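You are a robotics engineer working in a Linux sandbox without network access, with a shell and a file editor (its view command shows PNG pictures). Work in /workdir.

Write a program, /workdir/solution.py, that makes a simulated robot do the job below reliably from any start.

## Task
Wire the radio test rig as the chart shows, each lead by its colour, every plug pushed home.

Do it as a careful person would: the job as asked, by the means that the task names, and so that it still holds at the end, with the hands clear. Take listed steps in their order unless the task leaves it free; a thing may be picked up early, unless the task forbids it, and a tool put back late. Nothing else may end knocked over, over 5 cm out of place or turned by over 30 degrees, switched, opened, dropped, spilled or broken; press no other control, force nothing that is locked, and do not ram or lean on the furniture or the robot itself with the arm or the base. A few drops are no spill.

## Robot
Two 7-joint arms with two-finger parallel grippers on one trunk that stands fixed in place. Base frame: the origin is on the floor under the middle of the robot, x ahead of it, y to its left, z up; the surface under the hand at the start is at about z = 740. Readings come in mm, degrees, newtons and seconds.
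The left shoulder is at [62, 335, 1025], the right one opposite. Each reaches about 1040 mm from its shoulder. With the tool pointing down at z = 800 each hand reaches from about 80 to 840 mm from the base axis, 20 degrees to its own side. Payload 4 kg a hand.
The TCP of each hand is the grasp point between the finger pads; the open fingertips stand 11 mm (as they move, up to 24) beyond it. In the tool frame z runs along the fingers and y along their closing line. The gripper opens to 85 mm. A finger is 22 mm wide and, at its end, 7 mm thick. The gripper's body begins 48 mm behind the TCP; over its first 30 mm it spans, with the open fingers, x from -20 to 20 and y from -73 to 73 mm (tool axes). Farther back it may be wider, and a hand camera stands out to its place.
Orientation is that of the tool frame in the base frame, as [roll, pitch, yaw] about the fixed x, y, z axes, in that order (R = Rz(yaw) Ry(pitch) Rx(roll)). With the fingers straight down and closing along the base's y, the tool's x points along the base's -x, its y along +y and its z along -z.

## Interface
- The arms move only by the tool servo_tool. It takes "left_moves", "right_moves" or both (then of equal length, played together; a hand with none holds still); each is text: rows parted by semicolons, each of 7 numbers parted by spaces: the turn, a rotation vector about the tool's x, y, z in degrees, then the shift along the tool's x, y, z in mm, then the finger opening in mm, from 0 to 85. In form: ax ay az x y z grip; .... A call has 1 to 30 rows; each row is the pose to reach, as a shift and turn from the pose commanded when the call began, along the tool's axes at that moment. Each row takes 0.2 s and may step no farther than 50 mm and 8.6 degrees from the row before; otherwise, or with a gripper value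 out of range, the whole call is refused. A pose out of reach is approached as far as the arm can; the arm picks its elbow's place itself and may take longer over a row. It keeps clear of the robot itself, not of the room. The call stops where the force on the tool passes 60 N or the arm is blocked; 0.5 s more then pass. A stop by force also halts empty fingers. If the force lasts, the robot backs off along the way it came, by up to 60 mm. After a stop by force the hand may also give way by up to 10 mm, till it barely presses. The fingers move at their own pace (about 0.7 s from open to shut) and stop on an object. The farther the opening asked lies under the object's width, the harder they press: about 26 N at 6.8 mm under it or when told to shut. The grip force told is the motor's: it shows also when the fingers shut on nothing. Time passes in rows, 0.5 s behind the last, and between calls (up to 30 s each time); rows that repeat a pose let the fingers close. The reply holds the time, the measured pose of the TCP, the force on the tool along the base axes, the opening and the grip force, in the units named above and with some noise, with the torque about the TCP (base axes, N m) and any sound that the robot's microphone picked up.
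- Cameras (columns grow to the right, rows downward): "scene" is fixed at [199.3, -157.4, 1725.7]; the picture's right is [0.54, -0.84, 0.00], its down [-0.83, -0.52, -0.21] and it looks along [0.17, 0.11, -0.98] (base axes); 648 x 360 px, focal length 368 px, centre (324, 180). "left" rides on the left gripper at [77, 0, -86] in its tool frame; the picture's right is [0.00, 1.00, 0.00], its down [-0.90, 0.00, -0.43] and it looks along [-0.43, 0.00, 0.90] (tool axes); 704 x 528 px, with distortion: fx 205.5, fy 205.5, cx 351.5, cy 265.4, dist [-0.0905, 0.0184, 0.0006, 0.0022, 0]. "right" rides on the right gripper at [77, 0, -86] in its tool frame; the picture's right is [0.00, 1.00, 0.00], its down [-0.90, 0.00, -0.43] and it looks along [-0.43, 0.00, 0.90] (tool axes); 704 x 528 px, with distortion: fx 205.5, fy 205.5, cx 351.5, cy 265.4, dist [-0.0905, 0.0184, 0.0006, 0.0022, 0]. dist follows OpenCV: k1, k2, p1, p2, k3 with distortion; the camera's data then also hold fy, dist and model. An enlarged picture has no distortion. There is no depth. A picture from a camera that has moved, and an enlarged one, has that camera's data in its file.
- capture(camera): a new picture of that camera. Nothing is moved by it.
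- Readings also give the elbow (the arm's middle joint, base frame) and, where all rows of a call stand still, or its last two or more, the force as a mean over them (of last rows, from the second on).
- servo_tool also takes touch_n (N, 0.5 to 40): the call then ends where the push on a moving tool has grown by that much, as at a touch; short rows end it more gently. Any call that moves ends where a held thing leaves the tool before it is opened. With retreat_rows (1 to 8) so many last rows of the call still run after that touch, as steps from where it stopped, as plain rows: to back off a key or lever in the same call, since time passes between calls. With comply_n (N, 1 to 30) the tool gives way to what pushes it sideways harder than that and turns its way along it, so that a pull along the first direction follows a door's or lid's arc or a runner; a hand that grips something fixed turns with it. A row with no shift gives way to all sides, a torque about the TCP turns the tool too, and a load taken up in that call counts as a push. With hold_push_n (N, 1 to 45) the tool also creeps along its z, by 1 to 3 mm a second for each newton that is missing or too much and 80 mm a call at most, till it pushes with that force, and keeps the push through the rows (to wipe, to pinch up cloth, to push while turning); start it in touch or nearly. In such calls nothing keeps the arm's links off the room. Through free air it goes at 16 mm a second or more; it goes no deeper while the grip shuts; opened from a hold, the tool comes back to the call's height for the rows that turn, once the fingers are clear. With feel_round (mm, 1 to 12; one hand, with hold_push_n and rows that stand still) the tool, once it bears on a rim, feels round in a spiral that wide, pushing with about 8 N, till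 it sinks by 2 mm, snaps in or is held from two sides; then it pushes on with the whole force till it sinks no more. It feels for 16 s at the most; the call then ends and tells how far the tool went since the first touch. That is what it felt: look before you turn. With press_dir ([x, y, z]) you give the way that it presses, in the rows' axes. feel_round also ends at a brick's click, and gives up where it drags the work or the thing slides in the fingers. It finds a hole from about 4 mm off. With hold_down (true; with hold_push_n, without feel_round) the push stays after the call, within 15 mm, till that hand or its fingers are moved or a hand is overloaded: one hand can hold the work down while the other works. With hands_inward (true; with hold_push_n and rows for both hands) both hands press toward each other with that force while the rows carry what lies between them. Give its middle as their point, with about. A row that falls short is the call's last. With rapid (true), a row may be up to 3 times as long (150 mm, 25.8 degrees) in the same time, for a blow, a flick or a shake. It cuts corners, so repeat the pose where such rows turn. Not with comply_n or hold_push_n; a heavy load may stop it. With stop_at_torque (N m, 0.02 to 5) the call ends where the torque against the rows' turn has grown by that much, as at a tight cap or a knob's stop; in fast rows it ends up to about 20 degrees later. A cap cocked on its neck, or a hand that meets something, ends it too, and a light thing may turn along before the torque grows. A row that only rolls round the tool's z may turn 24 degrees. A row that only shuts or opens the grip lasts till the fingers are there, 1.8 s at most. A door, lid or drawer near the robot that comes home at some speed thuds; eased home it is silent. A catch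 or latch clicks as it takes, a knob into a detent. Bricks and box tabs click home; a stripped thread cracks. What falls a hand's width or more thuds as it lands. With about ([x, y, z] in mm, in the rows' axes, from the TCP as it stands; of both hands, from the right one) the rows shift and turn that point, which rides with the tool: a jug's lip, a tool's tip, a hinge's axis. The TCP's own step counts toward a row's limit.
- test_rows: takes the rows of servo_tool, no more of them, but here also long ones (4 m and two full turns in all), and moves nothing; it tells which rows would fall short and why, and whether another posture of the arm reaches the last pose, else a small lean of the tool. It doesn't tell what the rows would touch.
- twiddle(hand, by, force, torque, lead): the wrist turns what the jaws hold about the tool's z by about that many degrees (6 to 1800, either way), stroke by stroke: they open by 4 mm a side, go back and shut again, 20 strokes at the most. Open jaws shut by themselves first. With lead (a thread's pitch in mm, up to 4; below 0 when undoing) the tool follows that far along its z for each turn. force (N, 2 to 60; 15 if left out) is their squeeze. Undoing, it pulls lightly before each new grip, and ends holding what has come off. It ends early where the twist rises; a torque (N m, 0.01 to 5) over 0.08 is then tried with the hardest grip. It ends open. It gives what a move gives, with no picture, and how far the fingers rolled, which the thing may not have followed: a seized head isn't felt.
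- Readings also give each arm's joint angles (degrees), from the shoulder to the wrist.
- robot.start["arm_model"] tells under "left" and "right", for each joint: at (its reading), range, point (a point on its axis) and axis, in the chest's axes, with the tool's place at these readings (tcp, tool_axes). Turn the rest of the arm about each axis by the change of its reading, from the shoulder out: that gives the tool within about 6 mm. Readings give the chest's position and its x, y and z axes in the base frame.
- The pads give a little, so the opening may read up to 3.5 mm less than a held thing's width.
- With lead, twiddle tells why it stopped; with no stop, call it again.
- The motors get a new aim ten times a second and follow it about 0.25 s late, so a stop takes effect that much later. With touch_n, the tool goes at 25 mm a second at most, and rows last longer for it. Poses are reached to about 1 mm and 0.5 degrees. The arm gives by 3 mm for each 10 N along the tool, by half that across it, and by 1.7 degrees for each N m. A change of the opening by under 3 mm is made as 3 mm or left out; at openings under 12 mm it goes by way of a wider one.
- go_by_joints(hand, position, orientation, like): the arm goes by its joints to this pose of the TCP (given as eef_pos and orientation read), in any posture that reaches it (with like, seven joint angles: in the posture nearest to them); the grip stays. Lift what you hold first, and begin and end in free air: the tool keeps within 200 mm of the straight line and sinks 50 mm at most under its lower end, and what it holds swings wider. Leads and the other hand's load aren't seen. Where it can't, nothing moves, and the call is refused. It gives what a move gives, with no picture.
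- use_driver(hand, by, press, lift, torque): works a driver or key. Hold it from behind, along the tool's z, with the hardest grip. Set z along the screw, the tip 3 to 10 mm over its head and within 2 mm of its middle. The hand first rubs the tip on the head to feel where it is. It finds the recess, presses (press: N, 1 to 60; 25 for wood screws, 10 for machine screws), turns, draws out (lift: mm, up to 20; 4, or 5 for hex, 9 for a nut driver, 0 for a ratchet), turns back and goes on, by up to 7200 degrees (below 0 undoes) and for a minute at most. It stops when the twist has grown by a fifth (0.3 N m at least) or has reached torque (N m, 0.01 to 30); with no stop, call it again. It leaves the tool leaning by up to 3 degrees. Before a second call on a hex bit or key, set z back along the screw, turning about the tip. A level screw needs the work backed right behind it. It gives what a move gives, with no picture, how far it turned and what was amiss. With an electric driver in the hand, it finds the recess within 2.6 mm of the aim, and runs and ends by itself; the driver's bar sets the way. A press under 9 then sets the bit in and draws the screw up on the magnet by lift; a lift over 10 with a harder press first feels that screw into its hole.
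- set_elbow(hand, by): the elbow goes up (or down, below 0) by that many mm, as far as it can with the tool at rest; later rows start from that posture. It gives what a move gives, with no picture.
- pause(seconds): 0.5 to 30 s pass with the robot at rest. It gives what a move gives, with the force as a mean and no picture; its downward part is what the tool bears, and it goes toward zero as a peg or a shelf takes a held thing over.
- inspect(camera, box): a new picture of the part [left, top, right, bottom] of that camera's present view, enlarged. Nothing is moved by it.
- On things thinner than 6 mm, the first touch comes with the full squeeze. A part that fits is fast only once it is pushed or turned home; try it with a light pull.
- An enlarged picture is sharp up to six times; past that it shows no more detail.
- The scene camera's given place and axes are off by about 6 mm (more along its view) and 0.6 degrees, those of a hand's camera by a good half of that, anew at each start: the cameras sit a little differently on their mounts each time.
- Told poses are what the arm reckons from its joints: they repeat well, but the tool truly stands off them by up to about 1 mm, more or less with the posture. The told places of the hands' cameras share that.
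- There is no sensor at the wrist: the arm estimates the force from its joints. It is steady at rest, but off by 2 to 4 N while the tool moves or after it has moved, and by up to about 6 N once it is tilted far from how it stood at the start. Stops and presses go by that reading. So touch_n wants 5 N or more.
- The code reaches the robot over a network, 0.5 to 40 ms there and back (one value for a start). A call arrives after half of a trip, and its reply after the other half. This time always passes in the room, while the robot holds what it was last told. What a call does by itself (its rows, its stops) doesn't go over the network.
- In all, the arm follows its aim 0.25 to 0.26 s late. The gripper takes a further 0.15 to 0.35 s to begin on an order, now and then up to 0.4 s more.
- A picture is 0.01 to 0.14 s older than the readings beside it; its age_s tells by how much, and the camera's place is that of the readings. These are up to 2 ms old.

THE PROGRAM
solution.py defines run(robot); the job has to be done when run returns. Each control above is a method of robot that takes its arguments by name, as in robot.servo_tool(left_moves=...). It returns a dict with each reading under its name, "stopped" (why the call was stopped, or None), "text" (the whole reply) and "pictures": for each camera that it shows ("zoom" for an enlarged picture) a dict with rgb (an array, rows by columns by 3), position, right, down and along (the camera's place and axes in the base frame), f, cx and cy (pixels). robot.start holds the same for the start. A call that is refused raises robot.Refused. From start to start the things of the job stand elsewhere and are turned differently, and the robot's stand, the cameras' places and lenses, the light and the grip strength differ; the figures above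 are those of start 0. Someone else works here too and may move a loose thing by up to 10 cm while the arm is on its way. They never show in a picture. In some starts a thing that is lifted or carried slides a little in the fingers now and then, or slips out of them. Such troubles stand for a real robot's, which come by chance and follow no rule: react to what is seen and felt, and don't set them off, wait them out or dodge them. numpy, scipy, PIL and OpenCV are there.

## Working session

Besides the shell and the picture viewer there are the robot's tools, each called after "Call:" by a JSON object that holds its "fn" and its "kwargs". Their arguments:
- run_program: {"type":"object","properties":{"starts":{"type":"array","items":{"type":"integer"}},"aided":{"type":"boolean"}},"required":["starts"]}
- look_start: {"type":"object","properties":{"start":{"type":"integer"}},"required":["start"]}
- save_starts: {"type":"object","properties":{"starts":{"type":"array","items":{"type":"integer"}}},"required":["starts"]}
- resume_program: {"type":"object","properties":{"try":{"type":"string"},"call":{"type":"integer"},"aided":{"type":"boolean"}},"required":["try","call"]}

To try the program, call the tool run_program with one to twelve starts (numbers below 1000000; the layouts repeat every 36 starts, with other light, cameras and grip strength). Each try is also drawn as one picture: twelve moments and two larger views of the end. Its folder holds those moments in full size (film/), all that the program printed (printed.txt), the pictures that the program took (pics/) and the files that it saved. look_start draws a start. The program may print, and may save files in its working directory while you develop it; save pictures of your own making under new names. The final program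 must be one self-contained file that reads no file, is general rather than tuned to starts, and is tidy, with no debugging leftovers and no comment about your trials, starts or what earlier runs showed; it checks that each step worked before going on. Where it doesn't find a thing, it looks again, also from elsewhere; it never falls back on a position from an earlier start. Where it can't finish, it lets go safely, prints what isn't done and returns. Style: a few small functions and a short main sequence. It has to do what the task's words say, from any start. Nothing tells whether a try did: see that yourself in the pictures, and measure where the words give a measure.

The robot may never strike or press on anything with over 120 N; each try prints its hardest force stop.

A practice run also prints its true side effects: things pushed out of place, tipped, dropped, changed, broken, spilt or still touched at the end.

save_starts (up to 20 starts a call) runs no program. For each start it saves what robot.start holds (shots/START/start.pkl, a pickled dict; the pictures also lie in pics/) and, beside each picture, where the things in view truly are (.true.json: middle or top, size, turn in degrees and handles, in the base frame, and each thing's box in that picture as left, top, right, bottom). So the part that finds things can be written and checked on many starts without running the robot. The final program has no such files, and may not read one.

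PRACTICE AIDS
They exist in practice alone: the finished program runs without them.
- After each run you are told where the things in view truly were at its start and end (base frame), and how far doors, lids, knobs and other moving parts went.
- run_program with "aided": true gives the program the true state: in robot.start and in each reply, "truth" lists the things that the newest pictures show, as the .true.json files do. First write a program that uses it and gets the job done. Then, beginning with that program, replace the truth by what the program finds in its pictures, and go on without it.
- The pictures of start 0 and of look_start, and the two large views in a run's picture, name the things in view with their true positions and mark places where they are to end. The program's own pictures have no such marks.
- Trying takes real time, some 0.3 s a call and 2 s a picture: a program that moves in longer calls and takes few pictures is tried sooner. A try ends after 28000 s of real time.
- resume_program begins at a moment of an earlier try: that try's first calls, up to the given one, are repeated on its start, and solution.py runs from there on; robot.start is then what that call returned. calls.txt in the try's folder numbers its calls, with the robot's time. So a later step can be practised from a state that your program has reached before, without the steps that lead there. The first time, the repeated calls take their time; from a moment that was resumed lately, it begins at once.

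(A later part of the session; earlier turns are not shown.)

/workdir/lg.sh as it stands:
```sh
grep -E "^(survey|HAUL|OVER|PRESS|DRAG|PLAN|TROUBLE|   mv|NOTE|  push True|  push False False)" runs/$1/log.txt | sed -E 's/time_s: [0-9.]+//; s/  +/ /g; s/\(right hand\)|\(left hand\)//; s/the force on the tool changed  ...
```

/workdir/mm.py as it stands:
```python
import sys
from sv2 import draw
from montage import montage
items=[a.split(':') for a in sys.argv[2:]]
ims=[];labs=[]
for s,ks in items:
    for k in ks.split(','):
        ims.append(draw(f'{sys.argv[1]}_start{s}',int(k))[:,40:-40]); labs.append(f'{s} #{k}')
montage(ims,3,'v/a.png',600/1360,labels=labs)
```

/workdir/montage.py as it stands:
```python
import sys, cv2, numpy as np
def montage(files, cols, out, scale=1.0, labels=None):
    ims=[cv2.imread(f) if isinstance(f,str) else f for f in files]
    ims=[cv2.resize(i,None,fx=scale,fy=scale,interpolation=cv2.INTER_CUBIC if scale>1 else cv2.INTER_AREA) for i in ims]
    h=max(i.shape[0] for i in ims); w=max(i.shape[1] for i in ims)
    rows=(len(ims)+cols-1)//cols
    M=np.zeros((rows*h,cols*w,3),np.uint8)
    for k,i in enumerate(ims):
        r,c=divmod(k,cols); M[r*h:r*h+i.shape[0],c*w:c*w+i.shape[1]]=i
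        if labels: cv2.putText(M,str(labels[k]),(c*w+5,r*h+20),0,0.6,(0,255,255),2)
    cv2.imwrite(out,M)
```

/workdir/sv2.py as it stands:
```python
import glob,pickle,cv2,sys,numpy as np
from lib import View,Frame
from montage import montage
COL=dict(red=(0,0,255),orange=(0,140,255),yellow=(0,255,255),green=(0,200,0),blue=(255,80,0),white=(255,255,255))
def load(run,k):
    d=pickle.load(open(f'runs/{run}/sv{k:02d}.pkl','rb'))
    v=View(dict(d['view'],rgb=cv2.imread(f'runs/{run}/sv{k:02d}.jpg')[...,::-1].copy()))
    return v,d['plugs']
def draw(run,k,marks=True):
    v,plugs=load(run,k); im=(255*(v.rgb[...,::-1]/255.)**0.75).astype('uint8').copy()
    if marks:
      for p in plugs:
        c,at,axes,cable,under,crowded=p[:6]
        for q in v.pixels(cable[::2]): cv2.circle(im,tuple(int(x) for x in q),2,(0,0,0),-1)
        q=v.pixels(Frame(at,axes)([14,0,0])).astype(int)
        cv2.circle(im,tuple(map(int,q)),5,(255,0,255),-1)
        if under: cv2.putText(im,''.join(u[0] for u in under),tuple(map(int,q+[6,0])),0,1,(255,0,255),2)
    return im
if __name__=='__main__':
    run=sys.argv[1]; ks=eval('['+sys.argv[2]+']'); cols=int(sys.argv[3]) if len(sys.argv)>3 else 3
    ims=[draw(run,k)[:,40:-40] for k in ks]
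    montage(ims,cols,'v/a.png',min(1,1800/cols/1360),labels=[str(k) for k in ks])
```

Call:
{"fn": "run_program", "kwargs": {"starts": [36015,36052,36089,36126,36163,36200,36237,36279,36319,36356,36393,36431]}}

```text
start 36015: the program ran to its end; ended at 548 s after 400 calls; force stops 0; side effects: none; picture: runs/032_start36015/film.png
truly, at the start (base frame, mm): yellow lead middle [411.0, -113.0, 743.0]; yellow plug middle [509.0, -107.0, 745.0], turned -101.0 degrees; yellow plug middle [507.0, -150.0, 745.0], turned -99.0 degrees; blue lead middle [425.0, 135.0, 742.0]; blue plug middle [522.0, 158.0, 744.0], turned -89.0 degrees; blue plug middle [523.0, 116.0, 744.0], turned -89.0 degrees; white lead middle [474.0, -318.0, 742.0]; white plug middle [569.0, -286.0, 744.0], turned -83.0 degrees; white plug middle [574.0, -328.0, 744.0], turned -83.0 degrees; green lead middle [494.0, -105.0, 742.0]; green plug middle [568.0, -38.0, 744.0], turned -61.0 degrees; green plug middle [589.0, -75.0, 744.0], turned -59.0 degrees; red lead middle [402.0, -19.0, 742.0]; red plug middle [479.0, 45.0, 744.0], turned -63.0 degrees; red plug middle [499.0, 8.0, 744.0], turned -63.0 degrees; orange lead middle [482.0, -204.0, 742.0]
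truly, at the end (base frame, mm): yellow lead middle [524.0, 20.0, 752.0]; yellow plug middle [608.0, -32.0, 767.0], turned -90.0 degrees; yellow plug middle [608.0, 75.0, 767.0], turned -90.0 degrees; blue lead middle [537.0, 36.0, 757.0]; blue plug middle [608.0, -59.0, 767.0], turned -90.0 degrees; blue plug middle [608.0, 130.0, 767.0], turned -90.0 degrees; white lead middle [527.0, -153.0, 755.0]; white plug middle [608.0, -220.0, 767.0], turned -90.0 degrees; white plug middle [608.0, -86.0, 767.0], turned -90.0 degrees; green lead middle [517.0, -41.0, 754.0]; green plug middle [608.0, 20.0, 767.0], turned -90.0 degrees; green plug middle [608.0, -113.0, 767.0], turned -91.0 degrees; red lead middle [536.0, -235.0, 760.0]; red plug middle [608.0, -330.0, 767.0], turned -90.0 degrees; red plug middle [608.0, -140.0, 767.0], turned -90.0 degrees; orange lead middle [514.0, -222.0, 752.0]
All twelve plugs are home.

start 36052: the program ran to its end; ended at 509 s after 373 calls; force stops 0; side effects: none; picture: runs/032_start36052/film.png
truly, at the start (base frame, mm): yellow lead middle [344.0, -163.0, 742.0]; yellow plug middle [430.0, -113.0, 744.0], turned -71.0 degrees; yellow plug middle [444.0, -152.0, 744.0], turned -71.0 degrees; blue lead middle [297.0, 44.0, 742.0]; blue plug middle [373.0, 110.0, 744.0], turned -61.0 degrees; blue plug middle [393.0, 73.0, 744.0], turned -61.0 degrees; white lead middle [303.0, -287.0, 742.0]; white plug middle [398.0, -317.0, 744.0], turned -119.0 degrees; white plug middle [378.0, -353.0, 744.0], turned -119.0 degrees; green lead middle [323.0, -77.0, 742.0]; green plug middle [412.0, -31.0, 744.0], turned -75.0 degrees; green plug middle [424.0, -72.0, 744.0], turned -75.0 degrees; red lead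 middle [374.0, 15.0, 742.0]; red plug middle [470.0, 45.0, 744.0], turned -85.0 degrees; red plug middle [474.0, 3.0, 744.0], turned -85.0 degrees; orange lead middle [393.0, -251.0, 742.0]
truly, at the end (base frame, mm): yellow lead middle [423.0, 20.0, 755.0]; yellow plug middle [508.0, -32.0, 767.0], turned -90.0 degrees; yellow plug middle [508.0, 75.0, 767.0], turned -90.0 degrees; blue lead middle [423.0, 36.0, 754.0]; blue plug middle [508.0, 130.0, 767.0], turned -90.0 degrees; blue plug middle [508.0, -59.0, 767.0], turned -90.0 degrees; white lead middle [426.0, -153.0, 755.0]; white plug middle [508.0, -220.0, 767.0], turned -90.0 degrees; white plug middle [508.0, -86.0, 767.0], turned -90.0 degrees; green lead middle [416.0, -47.0, 751.0]; green plug middle [508.0, 20.0, 767.0], turned -90.0 degrees; green plug middle [508.0, -113.0, 767.0], turned -90.0 degrees; red lead middle [437.0, -235.0, 758.0]; red plug middle [508.0, -330.0, 767.0], turned -90.0 degrees; red plug middle [508.0, -140.0, 767.0], turned -90.0 degrees; orange lead middle [414.0, -223.0, 753.0]
All twelve plugs are home.

start 36089: the program ran to its end; ended at 519 s after 371 calls; force stops 0; side effects: none; picture: runs/032_start36089/film.png
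truly, at the start (base frame, mm): yellow lead middle [326.0, -225.0, 743.0]; yellow plug middle [406.0, -162.0, 744.0], turned -63.0 degrees; yellow plug middle [422.0, -200.0, 744.0], turned -64.0 degrees; blue lead middle [375.0, 84.0, 742.0]; blue plug middle [473.0, 107.0, 744.0], turned -89.0 degrees; blue plug middle [474.0, 65.0, 744.0], turned -89.0 degrees; white lead middle [365.0, -423.0, 742.0]; white plug middle [438.0, -354.0, 744.0], turned -58.0 degrees; white plug middle [460.0, -390.0, 744.0], turned -58.0 degrees; green lead middle [340.0, -101.0, 742.0]; green plug middle [425.0, -76.0, 744.0], turned -96.0 degrees; green plug middle [450.0, -121.0, 744.0], turned -88.0 degrees; red lead middle [282.0, -54.0, 742.0]; red plug middle [384.0, -63.0, 744.0], turned -106.0 degrees; red plug middle [366.0, -107.0, 744.0], turned -104.0 degrees; orange lead middle [390.0, -221.0, 742.0]
truly, at the end (base frame, mm): yellow lead middle [428.0, -19.0, 756.0]; yellow plug middle [508.0, -82.0, 767.0], turned -90.0 degrees; yellow plug middle [508.0, 25.0, 767.0], turned -90.0 degrees; blue lead middle [438.0, -14.0, 756.0]; blue plug middle [508.0, -110.0, 767.0], turned -90.0 degrees; blue plug middle [508.0, 80.0, 767.0], turned -90.0 degrees; white lead middle [427.0, -203.0, 753.0]; white plug middle [508.0, -270.0, 767.0], turned -90.0 degrees; white plug middle [508.0, -136.0, 767.0], turned -90.0 degrees; green lead middle [415.0, -97.0, 754.0]; green plug middle [508.0, -30.0, 767.0], turned -90.0 degrees; green plug middle [508.0, -163.0, 767.0], turned -90.0 degrees; red lead middle [436.0, -285.0, 761.0]; red plug middle [508.0, -380.0, 767.0], turned -90.0 degrees; red plug middle [508.0, -190.0, 767.0], turned -90.0 degrees; orange lead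 middle [425.0, -270.0, 751.0]
All twelve plugs are home.

start 36126: the program ran to its end; ended at 957 s after 696 calls; force stops 0; side effects: none; picture: runs/032_start36126/film.png
truly, at the start (base frame, mm): yellow lead middle [290.0, -96.0, 742.0]; yellow plug middle [383.0, -85.0, 744.0], turned -85.0 degrees; yellow plug middle [387.0, -127.0, 744.0], turned -85.0 degrees; blue lead middle [303.0, 172.0, 743.0]; blue plug middle [402.0, 194.0, 744.0], turned -89.0 degrees; blue plug middle [400.0, 153.0, 744.0], turned -91.0 degrees; white lead middle [248.0, -272.0, 742.0]; white plug middle [347.0, -256.0, 744.0], turned -92.0 degrees; white plug middle [345.0, -297.0, 744.0], turned -92.0 degrees; green lead middle [331.0, -13.0, 742.0]; green plug middle [431.0, -1.0, 744.0], turned -95.0 degrees; green plug middle [427.0, -43.0, 744.0], turned -95.0 degrees; red lead middle [273.0, 121.0, 742.0]; red plug middle [369.0, 113.0, 744.0], turned -107.0 degrees; red plug middle [365.0, 74.0, 744.0], turned -107.0 degrees; orange lead middle [244.0, -152.0, 742.0]
truly, at the end (base frame, mm): yellow lead middle [376.0, 74.0, 753.0]; yellow plug middle [458.0, 18.0, 767.0], turned -90.0 degrees; yellow plug middle [458.0, 125.0, 767.0], turned -90.0 degrees; blue lead middle [405.0, 82.0, 757.0]; blue plug middle [458.0, 180.0, 767.0], turned -90.0 degrees; blue plug middle [458.0, -9.0, 767.0], turned 90.0 degrees; white lead middle [377.0, -103.0, 756.0]; white plug middle [458.0, -170.0, 767.0], turned -90.0 degrees; white plug middle [458.0, -36.0, 767.0], turned -90.0 degrees; green lead middle [368.0, 3.0, 749.0]; green plug middle [458.0, 70.0, 767.0], turned -90.0 degrees; green plug middle [458.0, -63.0, 767.0], turned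 -90.0 degrees; red lead middle [382.0, -163.0, 756.0]; red plug middle [458.0, -280.0, 767.0], turned -90.0 degrees; red plug middle [458.0, -90.0, 767.0], turned -90.0 degrees; orange lead middle [364.0, -173.0, 753.0]
All twelve plugs are home.

start 36163: the program ran to its end; ended at 551 s after 399 calls; force stops 0; side effects: none; picture: runs/032_start36163/film.png
truly, at the start (base frame, mm): yellow lead middle [413.0, -106.0, 742.0]; yellow plug middle [509.0, -78.0, 744.0], turned -85.0 degrees; yellow plug middle [512.0, -120.0, 744.0], turned -85.0 degrees; blue lead middle [439.0, 143.0, 742.0]; blue plug middle [515.0, 210.0, 744.0], turned -60.0 degrees; blue plug middle [535.0, 173.0, 744.0], turned -61.0 degrees; white lead middle [340.0, -251.0, 740.0]; white plug middle [436.0, -220.0, 744.0], turned -84.0 degrees; white plug middle [440.0, -262.0, 744.0], turned -84.0 degrees; green lead middle [456.0, 7.0, 742.0]; green plug middle [556.0, 13.0, 744.0], turned -99.0 degrees; green plug middle [550.0, -29.0, 744.0], turned -99.0 degrees; red lead middle [470.0, 92.0, 743.0]; red plug middle [567.0, 117.0, 744.0], turned -84.0 degrees; red plug middle [569.0, 75.0, 744.0], turned -85.0 degrees; orange lead middle [416.0, -187.0, 742.0]
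truly, at the end (base frame, mm): yellow lead middle [523.0, 70.0, 756.0]; yellow plug middle [608.0, 18.0, 767.0], turned -90.0 degrees; yellow plug middle [608.0, 125.0, 767.0], turned -90.0 degrees; blue lead middle [539.0, 85.0, 756.0]; blue plug middle [608.0, -9.0, 767.0], turned -90.0 degrees; blue plug middle [608.0, 180.0, 767.0], turned -90.0 degrees; white lead middle [527.0, -103.0, 755.0]; white plug middle [608.0, -170.0, 767.0], turned -90.0 degrees; white plug middle [608.0, -36.0, 767.0], turned -90.0 degrees; green lead middle [516.0, 3.0, 751.0]; green plug middle [608.0, 70.0, 767.0], turned -90.0 degrees; green plug middle [608.0, -63.0, 767.0], turned -90.0 degrees; red lead middle [537.0, -185.0, 758.0]; red plug middle [608.0, -280.0, 767.0], turned -90.0 degrees; red plug middle [608.0, -90.0, 767.0], turned -90.0 degrees; orange lead middle [514.0, -166.0, 752.0]
All twelve plugs are home.

start 36200: the program ran to its end; ended at 553 s after 401 calls; force stops 0; side effects: none; picture: runs/032_start36200/film.png
truly, at the start (base frame, mm): yellow lead middle [446.0, -186.0, 742.0]; yellow plug middle [528.0, -129.0, 744.0], turned -68.0 degrees; yellow plug middle [544.0, -168.0, 744.0], turned -68.0 degrees; blue lead middle [462.0, 155.0, 742.0]; blue plug middle [561.0, 172.0, 744.0], turned -93.0 degrees; blue plug middle [559.0, 130.0, 744.0], turned -93.0 degrees; white lead middle [427.0, -346.0, 742.0]; white plug middle [522.0, -315.0, 744.0], turned -84.0 degrees; white plug middle [527.0, -356.0, 744.0], turned -84.0 degrees; green lead middle [493.0, -82.0, 742.0]; green plug middle [593.0, -91.0, 744.0], turned -107.0 degrees; green plug middle [580.0, -131.0, 744.0], turned -107.0 degrees; red lead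 middle [474.0, 5.0, 742.0]; red plug middle [556.0, 62.0, 744.0], turned -67.0 degrees; red plug middle [572.0, 23.0, 744.0], turned -67.0 degrees; orange lead middle [484.0, -300.0, 742.0]
truly, at the end (base frame, mm): yellow lead middle [523.0, 20.0, 756.0]; yellow plug middle [608.0, -33.0, 767.0], turned -90.0 degrees; yellow plug middle [608.0, 75.0, 767.0], turned -90.0 degrees; blue lead middle [538.0, 35.0, 755.0]; blue plug middle [608.0, -59.0, 767.0], turned -90.0 degrees; blue plug middle [608.0, 130.0, 767.0], turned -90.0 degrees; white lead middle [527.0, -153.0, 754.0]; white plug middle [608.0, -220.0, 767.0], turned -90.0 degrees; white plug middle [608.0, -86.0, 767.0], turned -90.0 degrees; green lead middle [516.0, -46.0, 751.0]; green plug middle [608.0, 20.0, 767.0], turned -90.0 degrees; green plug middle [608.0, -114.0, 767.0], turned -90.0 degrees; red lead middle [537.0, -235.0, 758.0]; red plug middle [608.0, -330.0, 767.0], turned -90.0 degrees; red plug middle [608.0, -140.0, 767.0], turned -90.0 degrees; orange lead middle [528.0, -217.0, 752.0]
All twelve plugs are home.

start 36237: the program ran to its end; ended at 734 s after 516 calls; force stops 0; side effects: none; picture: runs/032_start36237/film.png
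truly, at the start (base frame, mm): yellow lead middle [385.0, -82.0, 742.0]; yellow plug middle [486.0, -77.0, 744.0], turned -103.0 degrees; yellow plug middle [477.0, -118.0, 744.0], turned -103.0 degrees; blue lead middle [382.0, 182.0, 742.0]; blue plug middle [477.0, 216.0, 744.0], turned -83.0 degrees; blue plug middle [482.0, 174.0, 744.0], turned -83.0 degrees; white lead middle [242.0, -167.0, 741.0]; white plug middle [337.0, -136.0, 744.0], turned -84.0 degrees; white plug middle [341.0, -177.0, 745.0], turned -84.0 degrees; green lead middle [392.0, -21.0, 742.0]; green plug middle [489.0, 4.0, 744.0], turned -88.0 degrees; green plug middle [490.0, -38.0, 744.0], turned -88.0 degrees; red lead middle [321.0, 113.0, 742.0]; red plug middle [415.0, 77.0, 744.0], turned -123.0 degrees; red plug middle [392.0, 42.0, 744.0], turned -123.0 degrees; orange lead middle [333.0, -159.0, 742.0]
truly, at the end (base frame, mm): yellow lead middle [426.0, 72.0, 753.0]; yellow plug middle [508.0, 18.0, 767.0], turned -90.0 degrees; yellow plug middle [508.0, 125.0, 767.0], turned -90.0 degrees; blue lead middle [435.0, 87.0, 759.0]; blue plug middle [508.0, -10.0, 767.0], turned -90.0 degrees; blue plug middle [508.0, 180.0, 767.0], turned -90.0 degrees; white lead middle [428.0, -103.0, 752.0]; white plug middle [508.0, -170.0, 767.0], turned -90.0 degrees; white plug middle [508.0, -36.0, 767.0], turned -90.0 degrees; green lead middle [415.0, 4.0, 753.0]; green plug middle [508.0, 70.0, 767.0], turned -90.0 degrees; green plug middle [508.0, -63.0, 767.0], turned -90.0 degrees; red lead middle [437.0, -186.0, 758.0]; red plug middle [508.0, -280.0, 767.0], turned -90.0 degrees; red plug middle [508.0, -91.0, 767.0], turned -89.0 degrees; orange lead middle [439.0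, -208.0, 755.0]
All twelve plugs are home.

start 36279: the program ran to its end; ended at 455 s after 333 calls; force stops 0; side effects: none; picture: runs/032_start36279/film.png
truly, at the start (base frame, mm): yellow lead middle [305.0, -83.0, 742.0]; yellow plug middle [403.0, -60.0, 744.0], turned -89.0 degrees; yellow plug middle [403.0, -102.0, 744.0], turned -90.0 degrees; blue lead middle [385.0, 166.0, 742.0]; blue plug middle [472.0, 216.0, 744.0], turned -73.0 degrees; blue plug middle [485.0, 176.0, 744.0], turned -73.0 degrees; white lead middle [372.0, -322.0, 742.0]; white plug middle [466.0, -288.0, 744.0], turned -82.0 degrees; white plug middle [472.0, -329.0, 744.0], turned -82.0 degrees; green lead middle [355.0, -15.0, 742.0]; green plug middle [451.0, 14.0, 744.0], turned -85.0 degrees; green plug middle [454.0, -28.0, 744.0], turned -85.0 degrees; red lead middle [289.0, 27.0, 742.0]; red plug middle [370.0, 85.0, 744.0], turned -67.0 degrees; red plug middle [387.0, 46.0, 744.0], turned -67.0 degrees; orange lead middle [363.0, -140.0, 742.0]
truly, at the end (base frame, mm): yellow lead middle [423.0, 70.0, 756.0]; yellow plug middle [508.0, 17.0, 767.0], turned -90.0 degrees; yellow plug middle [508.0, 125.0, 767.0], turned -90.0 degrees; blue lead middle [438.0, 85.0, 755.0]; blue plug middle [508.0, -9.0, 767.0], turned -90.0 degrees; blue plug middle [508.0, 180.0, 767.0], turned -90.0 degrees; white lead middle [427.0, -103.0, 755.0]; white plug middle [508.0, -170.0, 767.0], turned -90.0 degrees; white plug middle [508.0, -36.0, 767.0], turned -90.0 degrees; green lead middle [416.0, 3.0, 751.0]; green plug middle [508.0, 70.0, 767.0], turned -90.0 degrees; green plug middle [508.0, -63.0, 767.0], turned -90.0 degrees; red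 lead middle [437.0, -185.0, 758.0]; red plug middle [508.0, -280.0, 767.0], turned -90.0 degrees; red plug middle [508.0, -90.0, 767.0], turned -89.0 degrees; orange lead middle [414.0, -170.0, 752.0]
All twelve plugs are home.

start 36319: the program ran to its end; ended at 626 s after 459 calls; force stops 0; side effects: none; picture: runs/032_start36319/film.png
truly, at the start (base frame, mm): yellow lead middle [257.0, -71.0, 742.0]; yellow plug middle [357.0, -73.0, 744.0], turned -103.0 degrees; yellow plug middle [348.0, -114.0, 744.0], turned -103.0 degrees; blue lead middle [335.0, 187.0, 742.0]; blue plug middle [435.0, 192.0, 744.0], turned -99.0 degrees; blue plug middle [429.0, 151.0, 744.0], turned -99.0 degrees; white lead middle [340.0, -211.0, 743.0]; white plug middle [431.0, -252.0, 744.0], turned -126.0 degrees; white plug middle [407.0, -286.0, 744.0], turned -126.0 degrees; green lead middle [322.0, -25.0, 742.0]; green plug middle [405.0, 17.0, 744.0], turned -61.0 degrees; green plug middle [425.0, -20.0, 744.0], turned -61.0 degrees; red lead middle [267.0, 151.0, 742.0]; red plug middle [359.0, 111.0, 744.0], turned -126.0 degrees; red plug middle [334.0, 77.0, 744.0], turned -126.0 degrees; orange lead middle [335.0, -222.0, 743.0]
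truly, at the end (base frame, mm): yellow lead middle [373.0, 70.0, 754.0]; yellow plug middle [458.0, 18.0, 767.0], turned -90.0 degrees; yellow plug middle [458.0, 125.0, 767.0], turned -90.0 degrees; blue lead middle [373.0, 86.0, 755.0]; blue plug middle [458.0, 180.0, 767.0], turned -90.0 degrees; blue plug middle [458.0, -9.0, 767.0], turned -90.0 degrees; white lead middle [366.0, -106.0, 753.0]; white plug middle [458.0, -36.0, 767.0], turned -90.0 degrees; white plug middle [458.0, -170.0, 767.0], turned -90.0 degrees; green lead middle [368.0, 13.0, 751.0]; green plug middle [458.0, 70.0, 767.0], turned -90.0 degrees; green plug middle [458.0, -64.0, 767.0], turned -90.0 degrees; red lead middle [388.0, -185.0, 759.0]; red plug middle [458.0, -280.0, 767.0], turned -90.0 degrees; red plug middle [458.0, -90.0, 767.0], turned -90.0 degrees; orange lead middle [364.0, -168.0, 752.0]
All twelve plugs are home.

start 36356: the program ran to its end; ended at 527 s after 374 calls; force stops 0; side effects: none; picture: runs/032_start36356/film.png
truly, at the start (base frame, mm): yellow lead middle [323.0, -106.0, 742.0]; yellow plug middle [420.0, -88.0, 744.0], turned -90.0 degrees; yellow plug middle [422.0, -128.0, 744.0], turned -91.0 degrees; blue lead middle [279.0, 107.0, 743.0]; blue plug middle [352.0, 174.0, 744.0], turned -62.0 degrees; blue plug middle [373.0, 141.0, 745.0], turned -63.0 degrees; white lead middle [301.0, -262.0, 742.0]; white plug middle [395.0, -229.0, 744.0], turned -83.0 degrees; white plug middle [401.0, -271.0, 744.0], turned -83.0 degrees; green lead middle [391.0, -92.0, 742.0]; green plug middle [482.0, -53.0, 744.0], turned -80.0 degrees; green plug middle [492.0, -93.0, 744.0], turned -79.0 degrees; red lead middle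 [328.0, 104.0, 742.0]; red plug middle [428.0, 118.0, 744.0], turned -94.0 degrees; red plug middle [424.0, 76.0, 744.0], turned -93.0 degrees; orange lead middle [386.0, -198.0, 742.0]
truly, at the end (base frame, mm): yellow lead middle [425.0, 71.0, 755.0]; yellow plug middle [508.0, 18.0, 767.0], turned -90.0 degrees; yellow plug middle [508.0, 125.0, 767.0], turned -90.0 degrees; blue lead middle [423.0, 86.0, 753.0]; blue plug middle [508.0, 180.0, 767.0], turned -90.0 degrees; blue plug middle [508.0, -9.0, 767.0], turned -90.0 degrees; white lead middle [427.0, -103.0, 755.0]; white plug middle [508.0, -170.0, 767.0], turned -90.0 degrees; white plug middle [508.0, -36.0, 767.0], turned -90.0 degrees; green lead middle [427.0, 3.0, 753.0]; green plug middle [508.0, -64.0, 767.0], turned -89.0 degrees; green plug middle [508.0, 70.0, 767.0], turned -90.0 degrees; red lead middle [438.0, -183.0, 759.0]; red plug middle [508.0, -280.0, 767.0], turned -90.0 degrees; red plug middle [508.0, -90.0, 767.0], turned -90.0 degrees; orange lead middle [414.0, -172.0, 752.0]
All twelve plugs are home.

start 36393: the program ran to its end; ended at 679 s after 516 calls; force stops 0; side effects: none; picture: runs/032_start36393/film.png
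truly, at the start (base frame, mm): yellow lead middle [327.0, -47.0, 742.0]; yellow plug middle [415.0, -90.0, 745.0], turned -126.0 degrees; yellow plug middle [396.0, -119.0, 744.0], turned -126.0 degrees; blue lead middle [322.0, 156.0, 742.0]; blue plug middle [408.0, 207.0, 744.0], turned -72.0 degrees; blue plug middle [422.0, 167.0, 744.0], turned -72.0 degrees; white lead middle [261.0, -224.0, 742.0]; white plug middle [355.0, -187.0, 744.0], turned -80.0 degrees; white plug middle [360.0, -229.0, 745.0], turned -80.0 degrees; green lead middle [389.0, -35.0, 742.0]; green plug middle [490.0, -42.0, 744.0], turned -106.0 degrees; green plug middle [477.0, -81.0, 744.0], turned -107.0 degrees; red lead middle [293.0, 32.0, 742.0]; red plug middle [394.0, 42.0, 744.0], turned -93.0 degrees; red plug middle [388.0, 6.0, 744.0], turned -95.0 degrees; orange lead middle [338.0, -224.0, 742.0]
truly, at the end (base frame, mm): yellow lead middle [419.0, 71.0, 755.0]; yellow plug middle [508.0, 18.0, 767.0], turned -90.0 degrees; yellow plug middle [508.0, 125.0, 767.0], turned -90.0 degrees; blue lead middle [438.0, 85.0, 755.0]; blue plug middle [508.0, -9.0, 767.0], turned -90.0 degrees; blue plug middle [508.0, 180.0, 767.0], turned -90.0 degrees; white lead middle [428.0, -103.0, 753.0]; white plug middle [508.0, -170.0, 767.0], turned -90.0 degrees; white plug middle [508.0, -36.0, 767.0], turned -90.0 degrees; green lead middle [415.0, 2.0, 756.0]; green plug middle [508.0, -63.0, 767.0], turned 90.0 degrees; green plug middle [508.0, 70.0, 767.0], turned 90.0 degrees; red lead middle [439.0, -184.0, 759.0]; red plug middle [508.0, -280.0, 767.0], turned -90.0 degrees; red plug middle [508.0, -90.0, 767.0], turned -90.0 degrees; orange lead middle [414.0, -172.0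, 753.0]
All twelve plugs are home.

start 36431: the program ran to its end; ended at 509 s after 364 calls; force stops 0; side effects: none; picture: runs/032_start36431/film.png
truly, at the start (base frame, mm): yellow lead middle [363.0, -76.0, 742.0]; yellow plug middle [465.0, -68.0, 744.0], turned -96.0 degrees; yellow plug middle [455.0, -107.0, 744.0], turned -98.0 degrees; blue lead middle [267.0, 167.0, 742.0]; blue plug middle [365.0, 184.0, 744.0], turned -92.0 degrees; blue plug middle [364.0, 142.0, 744.0], turned -92.0 degrees; white lead middle [387.0, -300.0, 742.0]; white plug middle [483.0, -271.0, 744.0], turned -85.0 degrees; white plug middle [487.0, -313.0, 744.0], turned -85.0 degrees; green lead middle [321.0, 23.0, 742.0]; green plug middle [418.0, -2.0, 744.0], turned -116.0 degrees; green plug middle [399.0, -40.0, 744.0], turned -116.0 degrees; red lead middle [304.0, 5.0, 744.0]; red plug middle [370.0, 80.0, 745.0], turned -54.0 degrees; red plug middle [396.0, 46.0, 745.0], turned -54.0 degrees; orange lead middle [324.0, -128.0, 743.0]
truly, at the end (base frame, mm): yellow lead middle [423.0, 70.0, 756.0]; yellow plug middle [508.0, 17.0, 767.0], turned -90.0 degrees; yellow plug middle [508.0, 125.0, 767.0], turned -90.0 degrees; blue lead middle [424.0, 85.0, 752.0]; blue plug middle [508.0, 180.0, 767.0], turned -90.0 degrees; blue plug middle [508.0, -10.0, 767.0], turned -90.0 degrees; white lead middle [427.0, -104.0, 755.0]; white plug middle [508.0, -170.0, 767.0], turned -90.0 degrees; white plug middle [508.0, -36.0, 767.0], turned -90.0 degrees; green lead middle [416.0, 6.0, 752.0]; green plug middle [508.0, 70.0, 767.0], turned -90.0 degrees; green plug middle [508.0, -64.0, 767.0], turned -90.0 degrees; red lead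 middle [437.0, -185.0, 759.0]; red plug middle [508.0, -280.0, 767.0], turned -90.0 degrees; red plug middle [508.0, -90.0, 767.0], turned -90.0 degrees; orange lead middle [416.0, -179.0, 752.0]
All twelve plugs are home.
```

```bash
cd /workdir; for s in 36126 36237 36393 36319; do echo == $s; sh lg.sh 032_start$s 75; done; grep -c TROUBLE runs/032*/log.txt | sed 's/runs.032_start//; s/.log.txt//' | tr '\n' ' '; grep -h -i -E "lean|pop|thud|left the tool" runs/032*/log.txt | cut -c1-160; grep -h elbow runs/032*/log.txt | cut -c1-100
```

```text
== 36126
#1 DRAG y0 [-71 -76] #2 o>6 l8 #3 o>GEA r8 #4 r>5 r8 #5 DRAG r143 [-64 173] #6 r>BAT r8 #7 DRAG b113 [-114 97] mv short 10 F [ 2 -0 2] w 1.7 22 : touch [] !!right hand did not get to its place mv short 1 F [ 0 0 -0] w 16.8 ['heard: thud'] #8 DRAG g167 [-25 48] #9 DRAG b0 [-220 70] #10 #11 #12 g>4 l8 #13 DRAG b160 [-155 27] mv short 103 F [ 1 -1 2] w 1.2 11 : touch [] !!left hand did not get to its place mv short 3 F [-1 0 1] w 17.3 ['heard: pop'] #14 DRAG r95 [-47 -39] #15 DRAG r147 [-119 -99] #16 #17 #18 g>RUD r8 #19 r>5 l8 #20 DRAG b0 [-106 13] #21 DRAG b0 [-118 59] #22 DRAG b0 [-93 62] mv short 21 F [ 4 -0 2] w 1.9 17 : touch [] !!left hand did not get to its place #23 DRAG b0 [-127 36] #24 DRAG b0 [-109 70] #25 b>2 r8 OVER left right [-100.2 37.2 -21.7] #26 #27 b>AIL l8 OVER right left [-78.1 87.5 -20.6] #28 DRAG y0 [-103 -34] #29 DRAG y0 [-117 -40] #30 DRAG y0 [-118 -13] #31 DRAG y0 [-134 12] #32 y>1 l8 #33 DRAG y0 [-124 -40] #34 y>ELE l8 #35 w>THR r-4 #36 w>3 r2 #37 PRESS RUDDER right 8 #38 PRESS 4 right 8 #39 PRESS BATTERY right 8 #40 
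== 36237
#1 DRAG y0 [-22 -28] #2 DRAG g132 [-18 11] #3 DRAG y161 [-34 -69] mv short 9 F [1 2 1] w 12.8 5 : touch w [] #4 DRAG o0 [-114 -41] #5 DRAG o0 [-120 -155] #6 DRAG g0 [-55 13] #7 DRAG y156 [-47 -65] mv short 9 F [1 0 2] w 12.8 4 : touch [] #8 DRAG y151 [-46 -65] mv short 9 F [-0 -0 3] w 13.1 4 : touch [] #9 DRAG r0 [-116 89] #10 DRAG r0 [-93 126] #11 DRAG r0 [-165 135] #12 y>1 r8 #13 y>ELE r8 #14 w>THR r2 #15 DRAG o0 [-130 -67] #16 DRAG o0 [-123 -106] #17 w>3 r8 #18 o>GEA r2 #19 DRAG o0 [-115 -106] #20 DRAG o0 [-109 -110] #21 o>6 r2 #22 r>5 r8 #23 r>BAT r8 #24 g>RUD r8 #25 g>4 r8 #26 b>AIL l8 #27 b>2 l8 #28 
== 36393
#1 DRAG g154 [-31 -34] #2 DRAG r0 [-114 92] #3 b>AIL l8 #4 b>2 l8 #5 y>1 l8 #6 y>ELE l8 #7 DRAG g121 [-79 88] mv short 25 F [2 0 0] w 1.5 21 : touch [] !!left hand did not get to its place #8 DRAG g0 [-146 52] #9 DRAG g0 [-116 47] #10 DRAG g0 [-89 26] #11 w>THR r2 #12 DRAG o0 [ -86 -119] #13 w>3 r8 #14 o>GEA r2 #15 o>6 r2 #16 DRAG r0 [-168 40] #17 DRAG g0 [-147 8] #18 DRAG g0 [-168 122] #19 g>RUD r8 #20 DRAG r0 [-156 91] #21 g>4 r8 #22 DRAG r0 [-172 41] #23 r>5 r8 #24 r>BAT r8 #25 PRESS ELEVATOR right 8 #26 PRESS 1 right 8 #27 
== 36319
#1 g>4 l8 #2 g>RUD l8 #3 DRAG r0 [-125 123] #4 DRAG r0 [-134 165] #5 y>1 l8 #6 y>ELE l8 #7 DRAG o160 [-51 -99] #8 o>GEA r2 #9 o>6 r2 #10 DRAG w140 [ -31 -204] #11 DRAG w161 [-109 -137] mv short 37 F [ 4 0 -2] w 0.0 14 : touch [] !!right hand did not get to its place #12 DRAG w170 [-144 -117] mv short 39 F [ 4 -1 -1] w 1.3 7 : touch [] !!right hand did not get to its place #13 DRAG w0 [-114 -119] #14 w>THR r2 #15 w>3 l8 #16 r>5 r8 #17 r>BAT r8 #18 b>AIL l8 #19 b>2 l8 #20 PRESS 6 right 8 #21 PRESS GEAR right 8 #22 
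36015:0 36052:1 36089:0 36126:3 36163:0 36200:0 36237:0 36279:0 36319:2 36356:0 36393:1 36431:0    mv right 258.1 [ 400. -320. 1050.] short 1 F [ 0.  0. -0.] w 16.8  ['heard: thud'] [ 59.   8.  67. 102. 172. -76.  10.]
   mv left 368.7 [ 400.  320. 1050.] short 3 F [-1.  0.  1.] w 17.3  ['heard: pop'] [ -56.   40. -102.   98. -142.  -92.  -48.]
  elbow -305.1 rig -150 [ 400. -320. 1050.] 0 [ 44.   5.  47. 102. 176. -74.   4.]
```

```bash
cd /workdir && grep -h -E "final|PRESS|pressed" runs/032_start{36319,36393}/log.txt | cut -c1-120 | head -40; awk '/^survey 7$/,/^survey 8$/' runs/032_start36126/log.txt | grep -v seen | cut -c1-200;  awk '/^survey 13$/,/^survey 14$/' runs/032_start36126/log.txt | grep -v seen | cut -c1-200; python3 mm.py 032 36126:1,4,5,7,8,9,13,14,19
```

```text
  final {'AILERON': 0.21, 'ELEVATOR': 0.24, 'RUDDER': 0.17}
  final {'1': 0.32, '2': 0.35, '3': 0.46, '4': 0.27, '5': 0.27, '6': -0.34}
  final {'THROTTLE': 0.43, 'GEAR': -0.39, 'BATTERY': 0.52}
PRESS 6 right 8
  pressed 12.0 [0.69 0.67 0.38] [-14.6  -0.3   4. ] False
  final {'AILERON': 0.28, 'ELEVATOR': 0.44, 'RUDDER': 0.25}
  final {'1': 0.07, '2': 0.04, '3': 0.2, '4': 0.11, '5': 0.1, '6': 0.14}
  final {'THROTTLE': 0.41, 'GEAR': -0.43, 'BATTERY': 0.59}
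PRESS GEAR right 8
  pressed 12.0 [0.81 0.57 0.48] [-17.1   1.1   5.4] False
  final {'AILERON': 0.35, 'ELEVATOR': 0.56, 'RUDDER': 0.42}
  final {'1': 0.01, '2': 0.05, '3': 0.16, '4': 0.06, '5': 0.07, '6': 0.2}
  final {'THROTTLE': 0.59, 'GEAR': 0.77, 'BATTERY': 0.75}
  final {'AILERON': 0.56, 'ELEVATOR': -0.05, 'RUDDER': 0.57}
  final {'1': -0.59, '2': 0.29, '3': 0.43, '4': 0.15, '5': 0.25, '6': 0.25}
  final {'THROTTLE': 0.46, 'GEAR': 0.58, 'BATTERY': 0.53}
PRESS ELEVATOR right 8
  pressed 12.1 [ 0.81  0.53 -0.15] [-12.9   0.2   3.9] False
  final {'AILERON': 0.33, 'ELEVATOR': 0.45, 'RUDDER': 0.37}
  final {'1': -0.43, '2': 0.49, '3': 0.52, '4': 0.28, '5': 0.42, '6': 0.35}
  final {'THROTTLE': 0.62, 'GEAR': 0.71, 'BATTERY': 0.55}
PRESS 1 right 8
  pressed 12.1 [ 0.99 -0.07 -0.25] [-12.9  -1.9   2.8] False
  final {'AILERON': 0.36, 'ELEVATOR': 0.64, 'RUDDER': 0.46}
  final {'1': 0.55, '2': 0.56, '3': 0.68, '4': 0.39, '5': 0.47, '6': 0.46}
  final {'THROTTLE': 0.52, 'GEAR': 0.38, 'BATTERY': 0.3}
survey 7
  order ('blue', 'green', 'yellow', 'white') 6
DRAG blue 113 [-114.   97.] [-134.  137.]
  pull right 0 [-114.   37. -185.  107.] [87, 27] time_s: 237.8
  shut 1.7 [0.26 0.03 0.  ]
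   mv right 252.6 [285.  60. 772.] short 10 F [ 2. -0.  2.] w 1.7 22 (right hand): the force on the tool changed by as much as [] [ 76.  51.  36.  93. 144. -62.   6.]
TROUBLE the right hand did not get to its place
   mv right 258.1 [ 400. -320. 1050.] short 1 F [ 0.  0. -0.] w 16.8  ['heard: thud'] [ 59.   8.  67. 102. 172. -76.  10.]
survey 8
survey 13
  order ('white', 'blue', 'green', 'yellow') 11
DRAG blue 160 [-155.   27.] [-185.   67.]
  pull left 0 [ -86.  -62. -227.  -37.] [110, 50] time_s: 347.2
  shut 1.2 [ 0.08 -1.12  0.  ]
   mv left 361.9 [246. -82. 771.] short 103 F [ 1. -1.  2.] w 1.2 11 (left hand): the force on the tool changed by as much as  [] [  43.   48.  -19.   94. -162.  -38. -163.]
TROUBLE the left hand did not get to its place
   mv left 368.7 [ 400.  320. 1050.] short 3 F [-1.  0.  1.] w 17.3  ['heard: pop'] [ -56.   40. -102.   98. -142.  -92.  -48.]
   reposture left [ -56.   40. -102.   98. -142.  -92.  -48.]
survey 14
```

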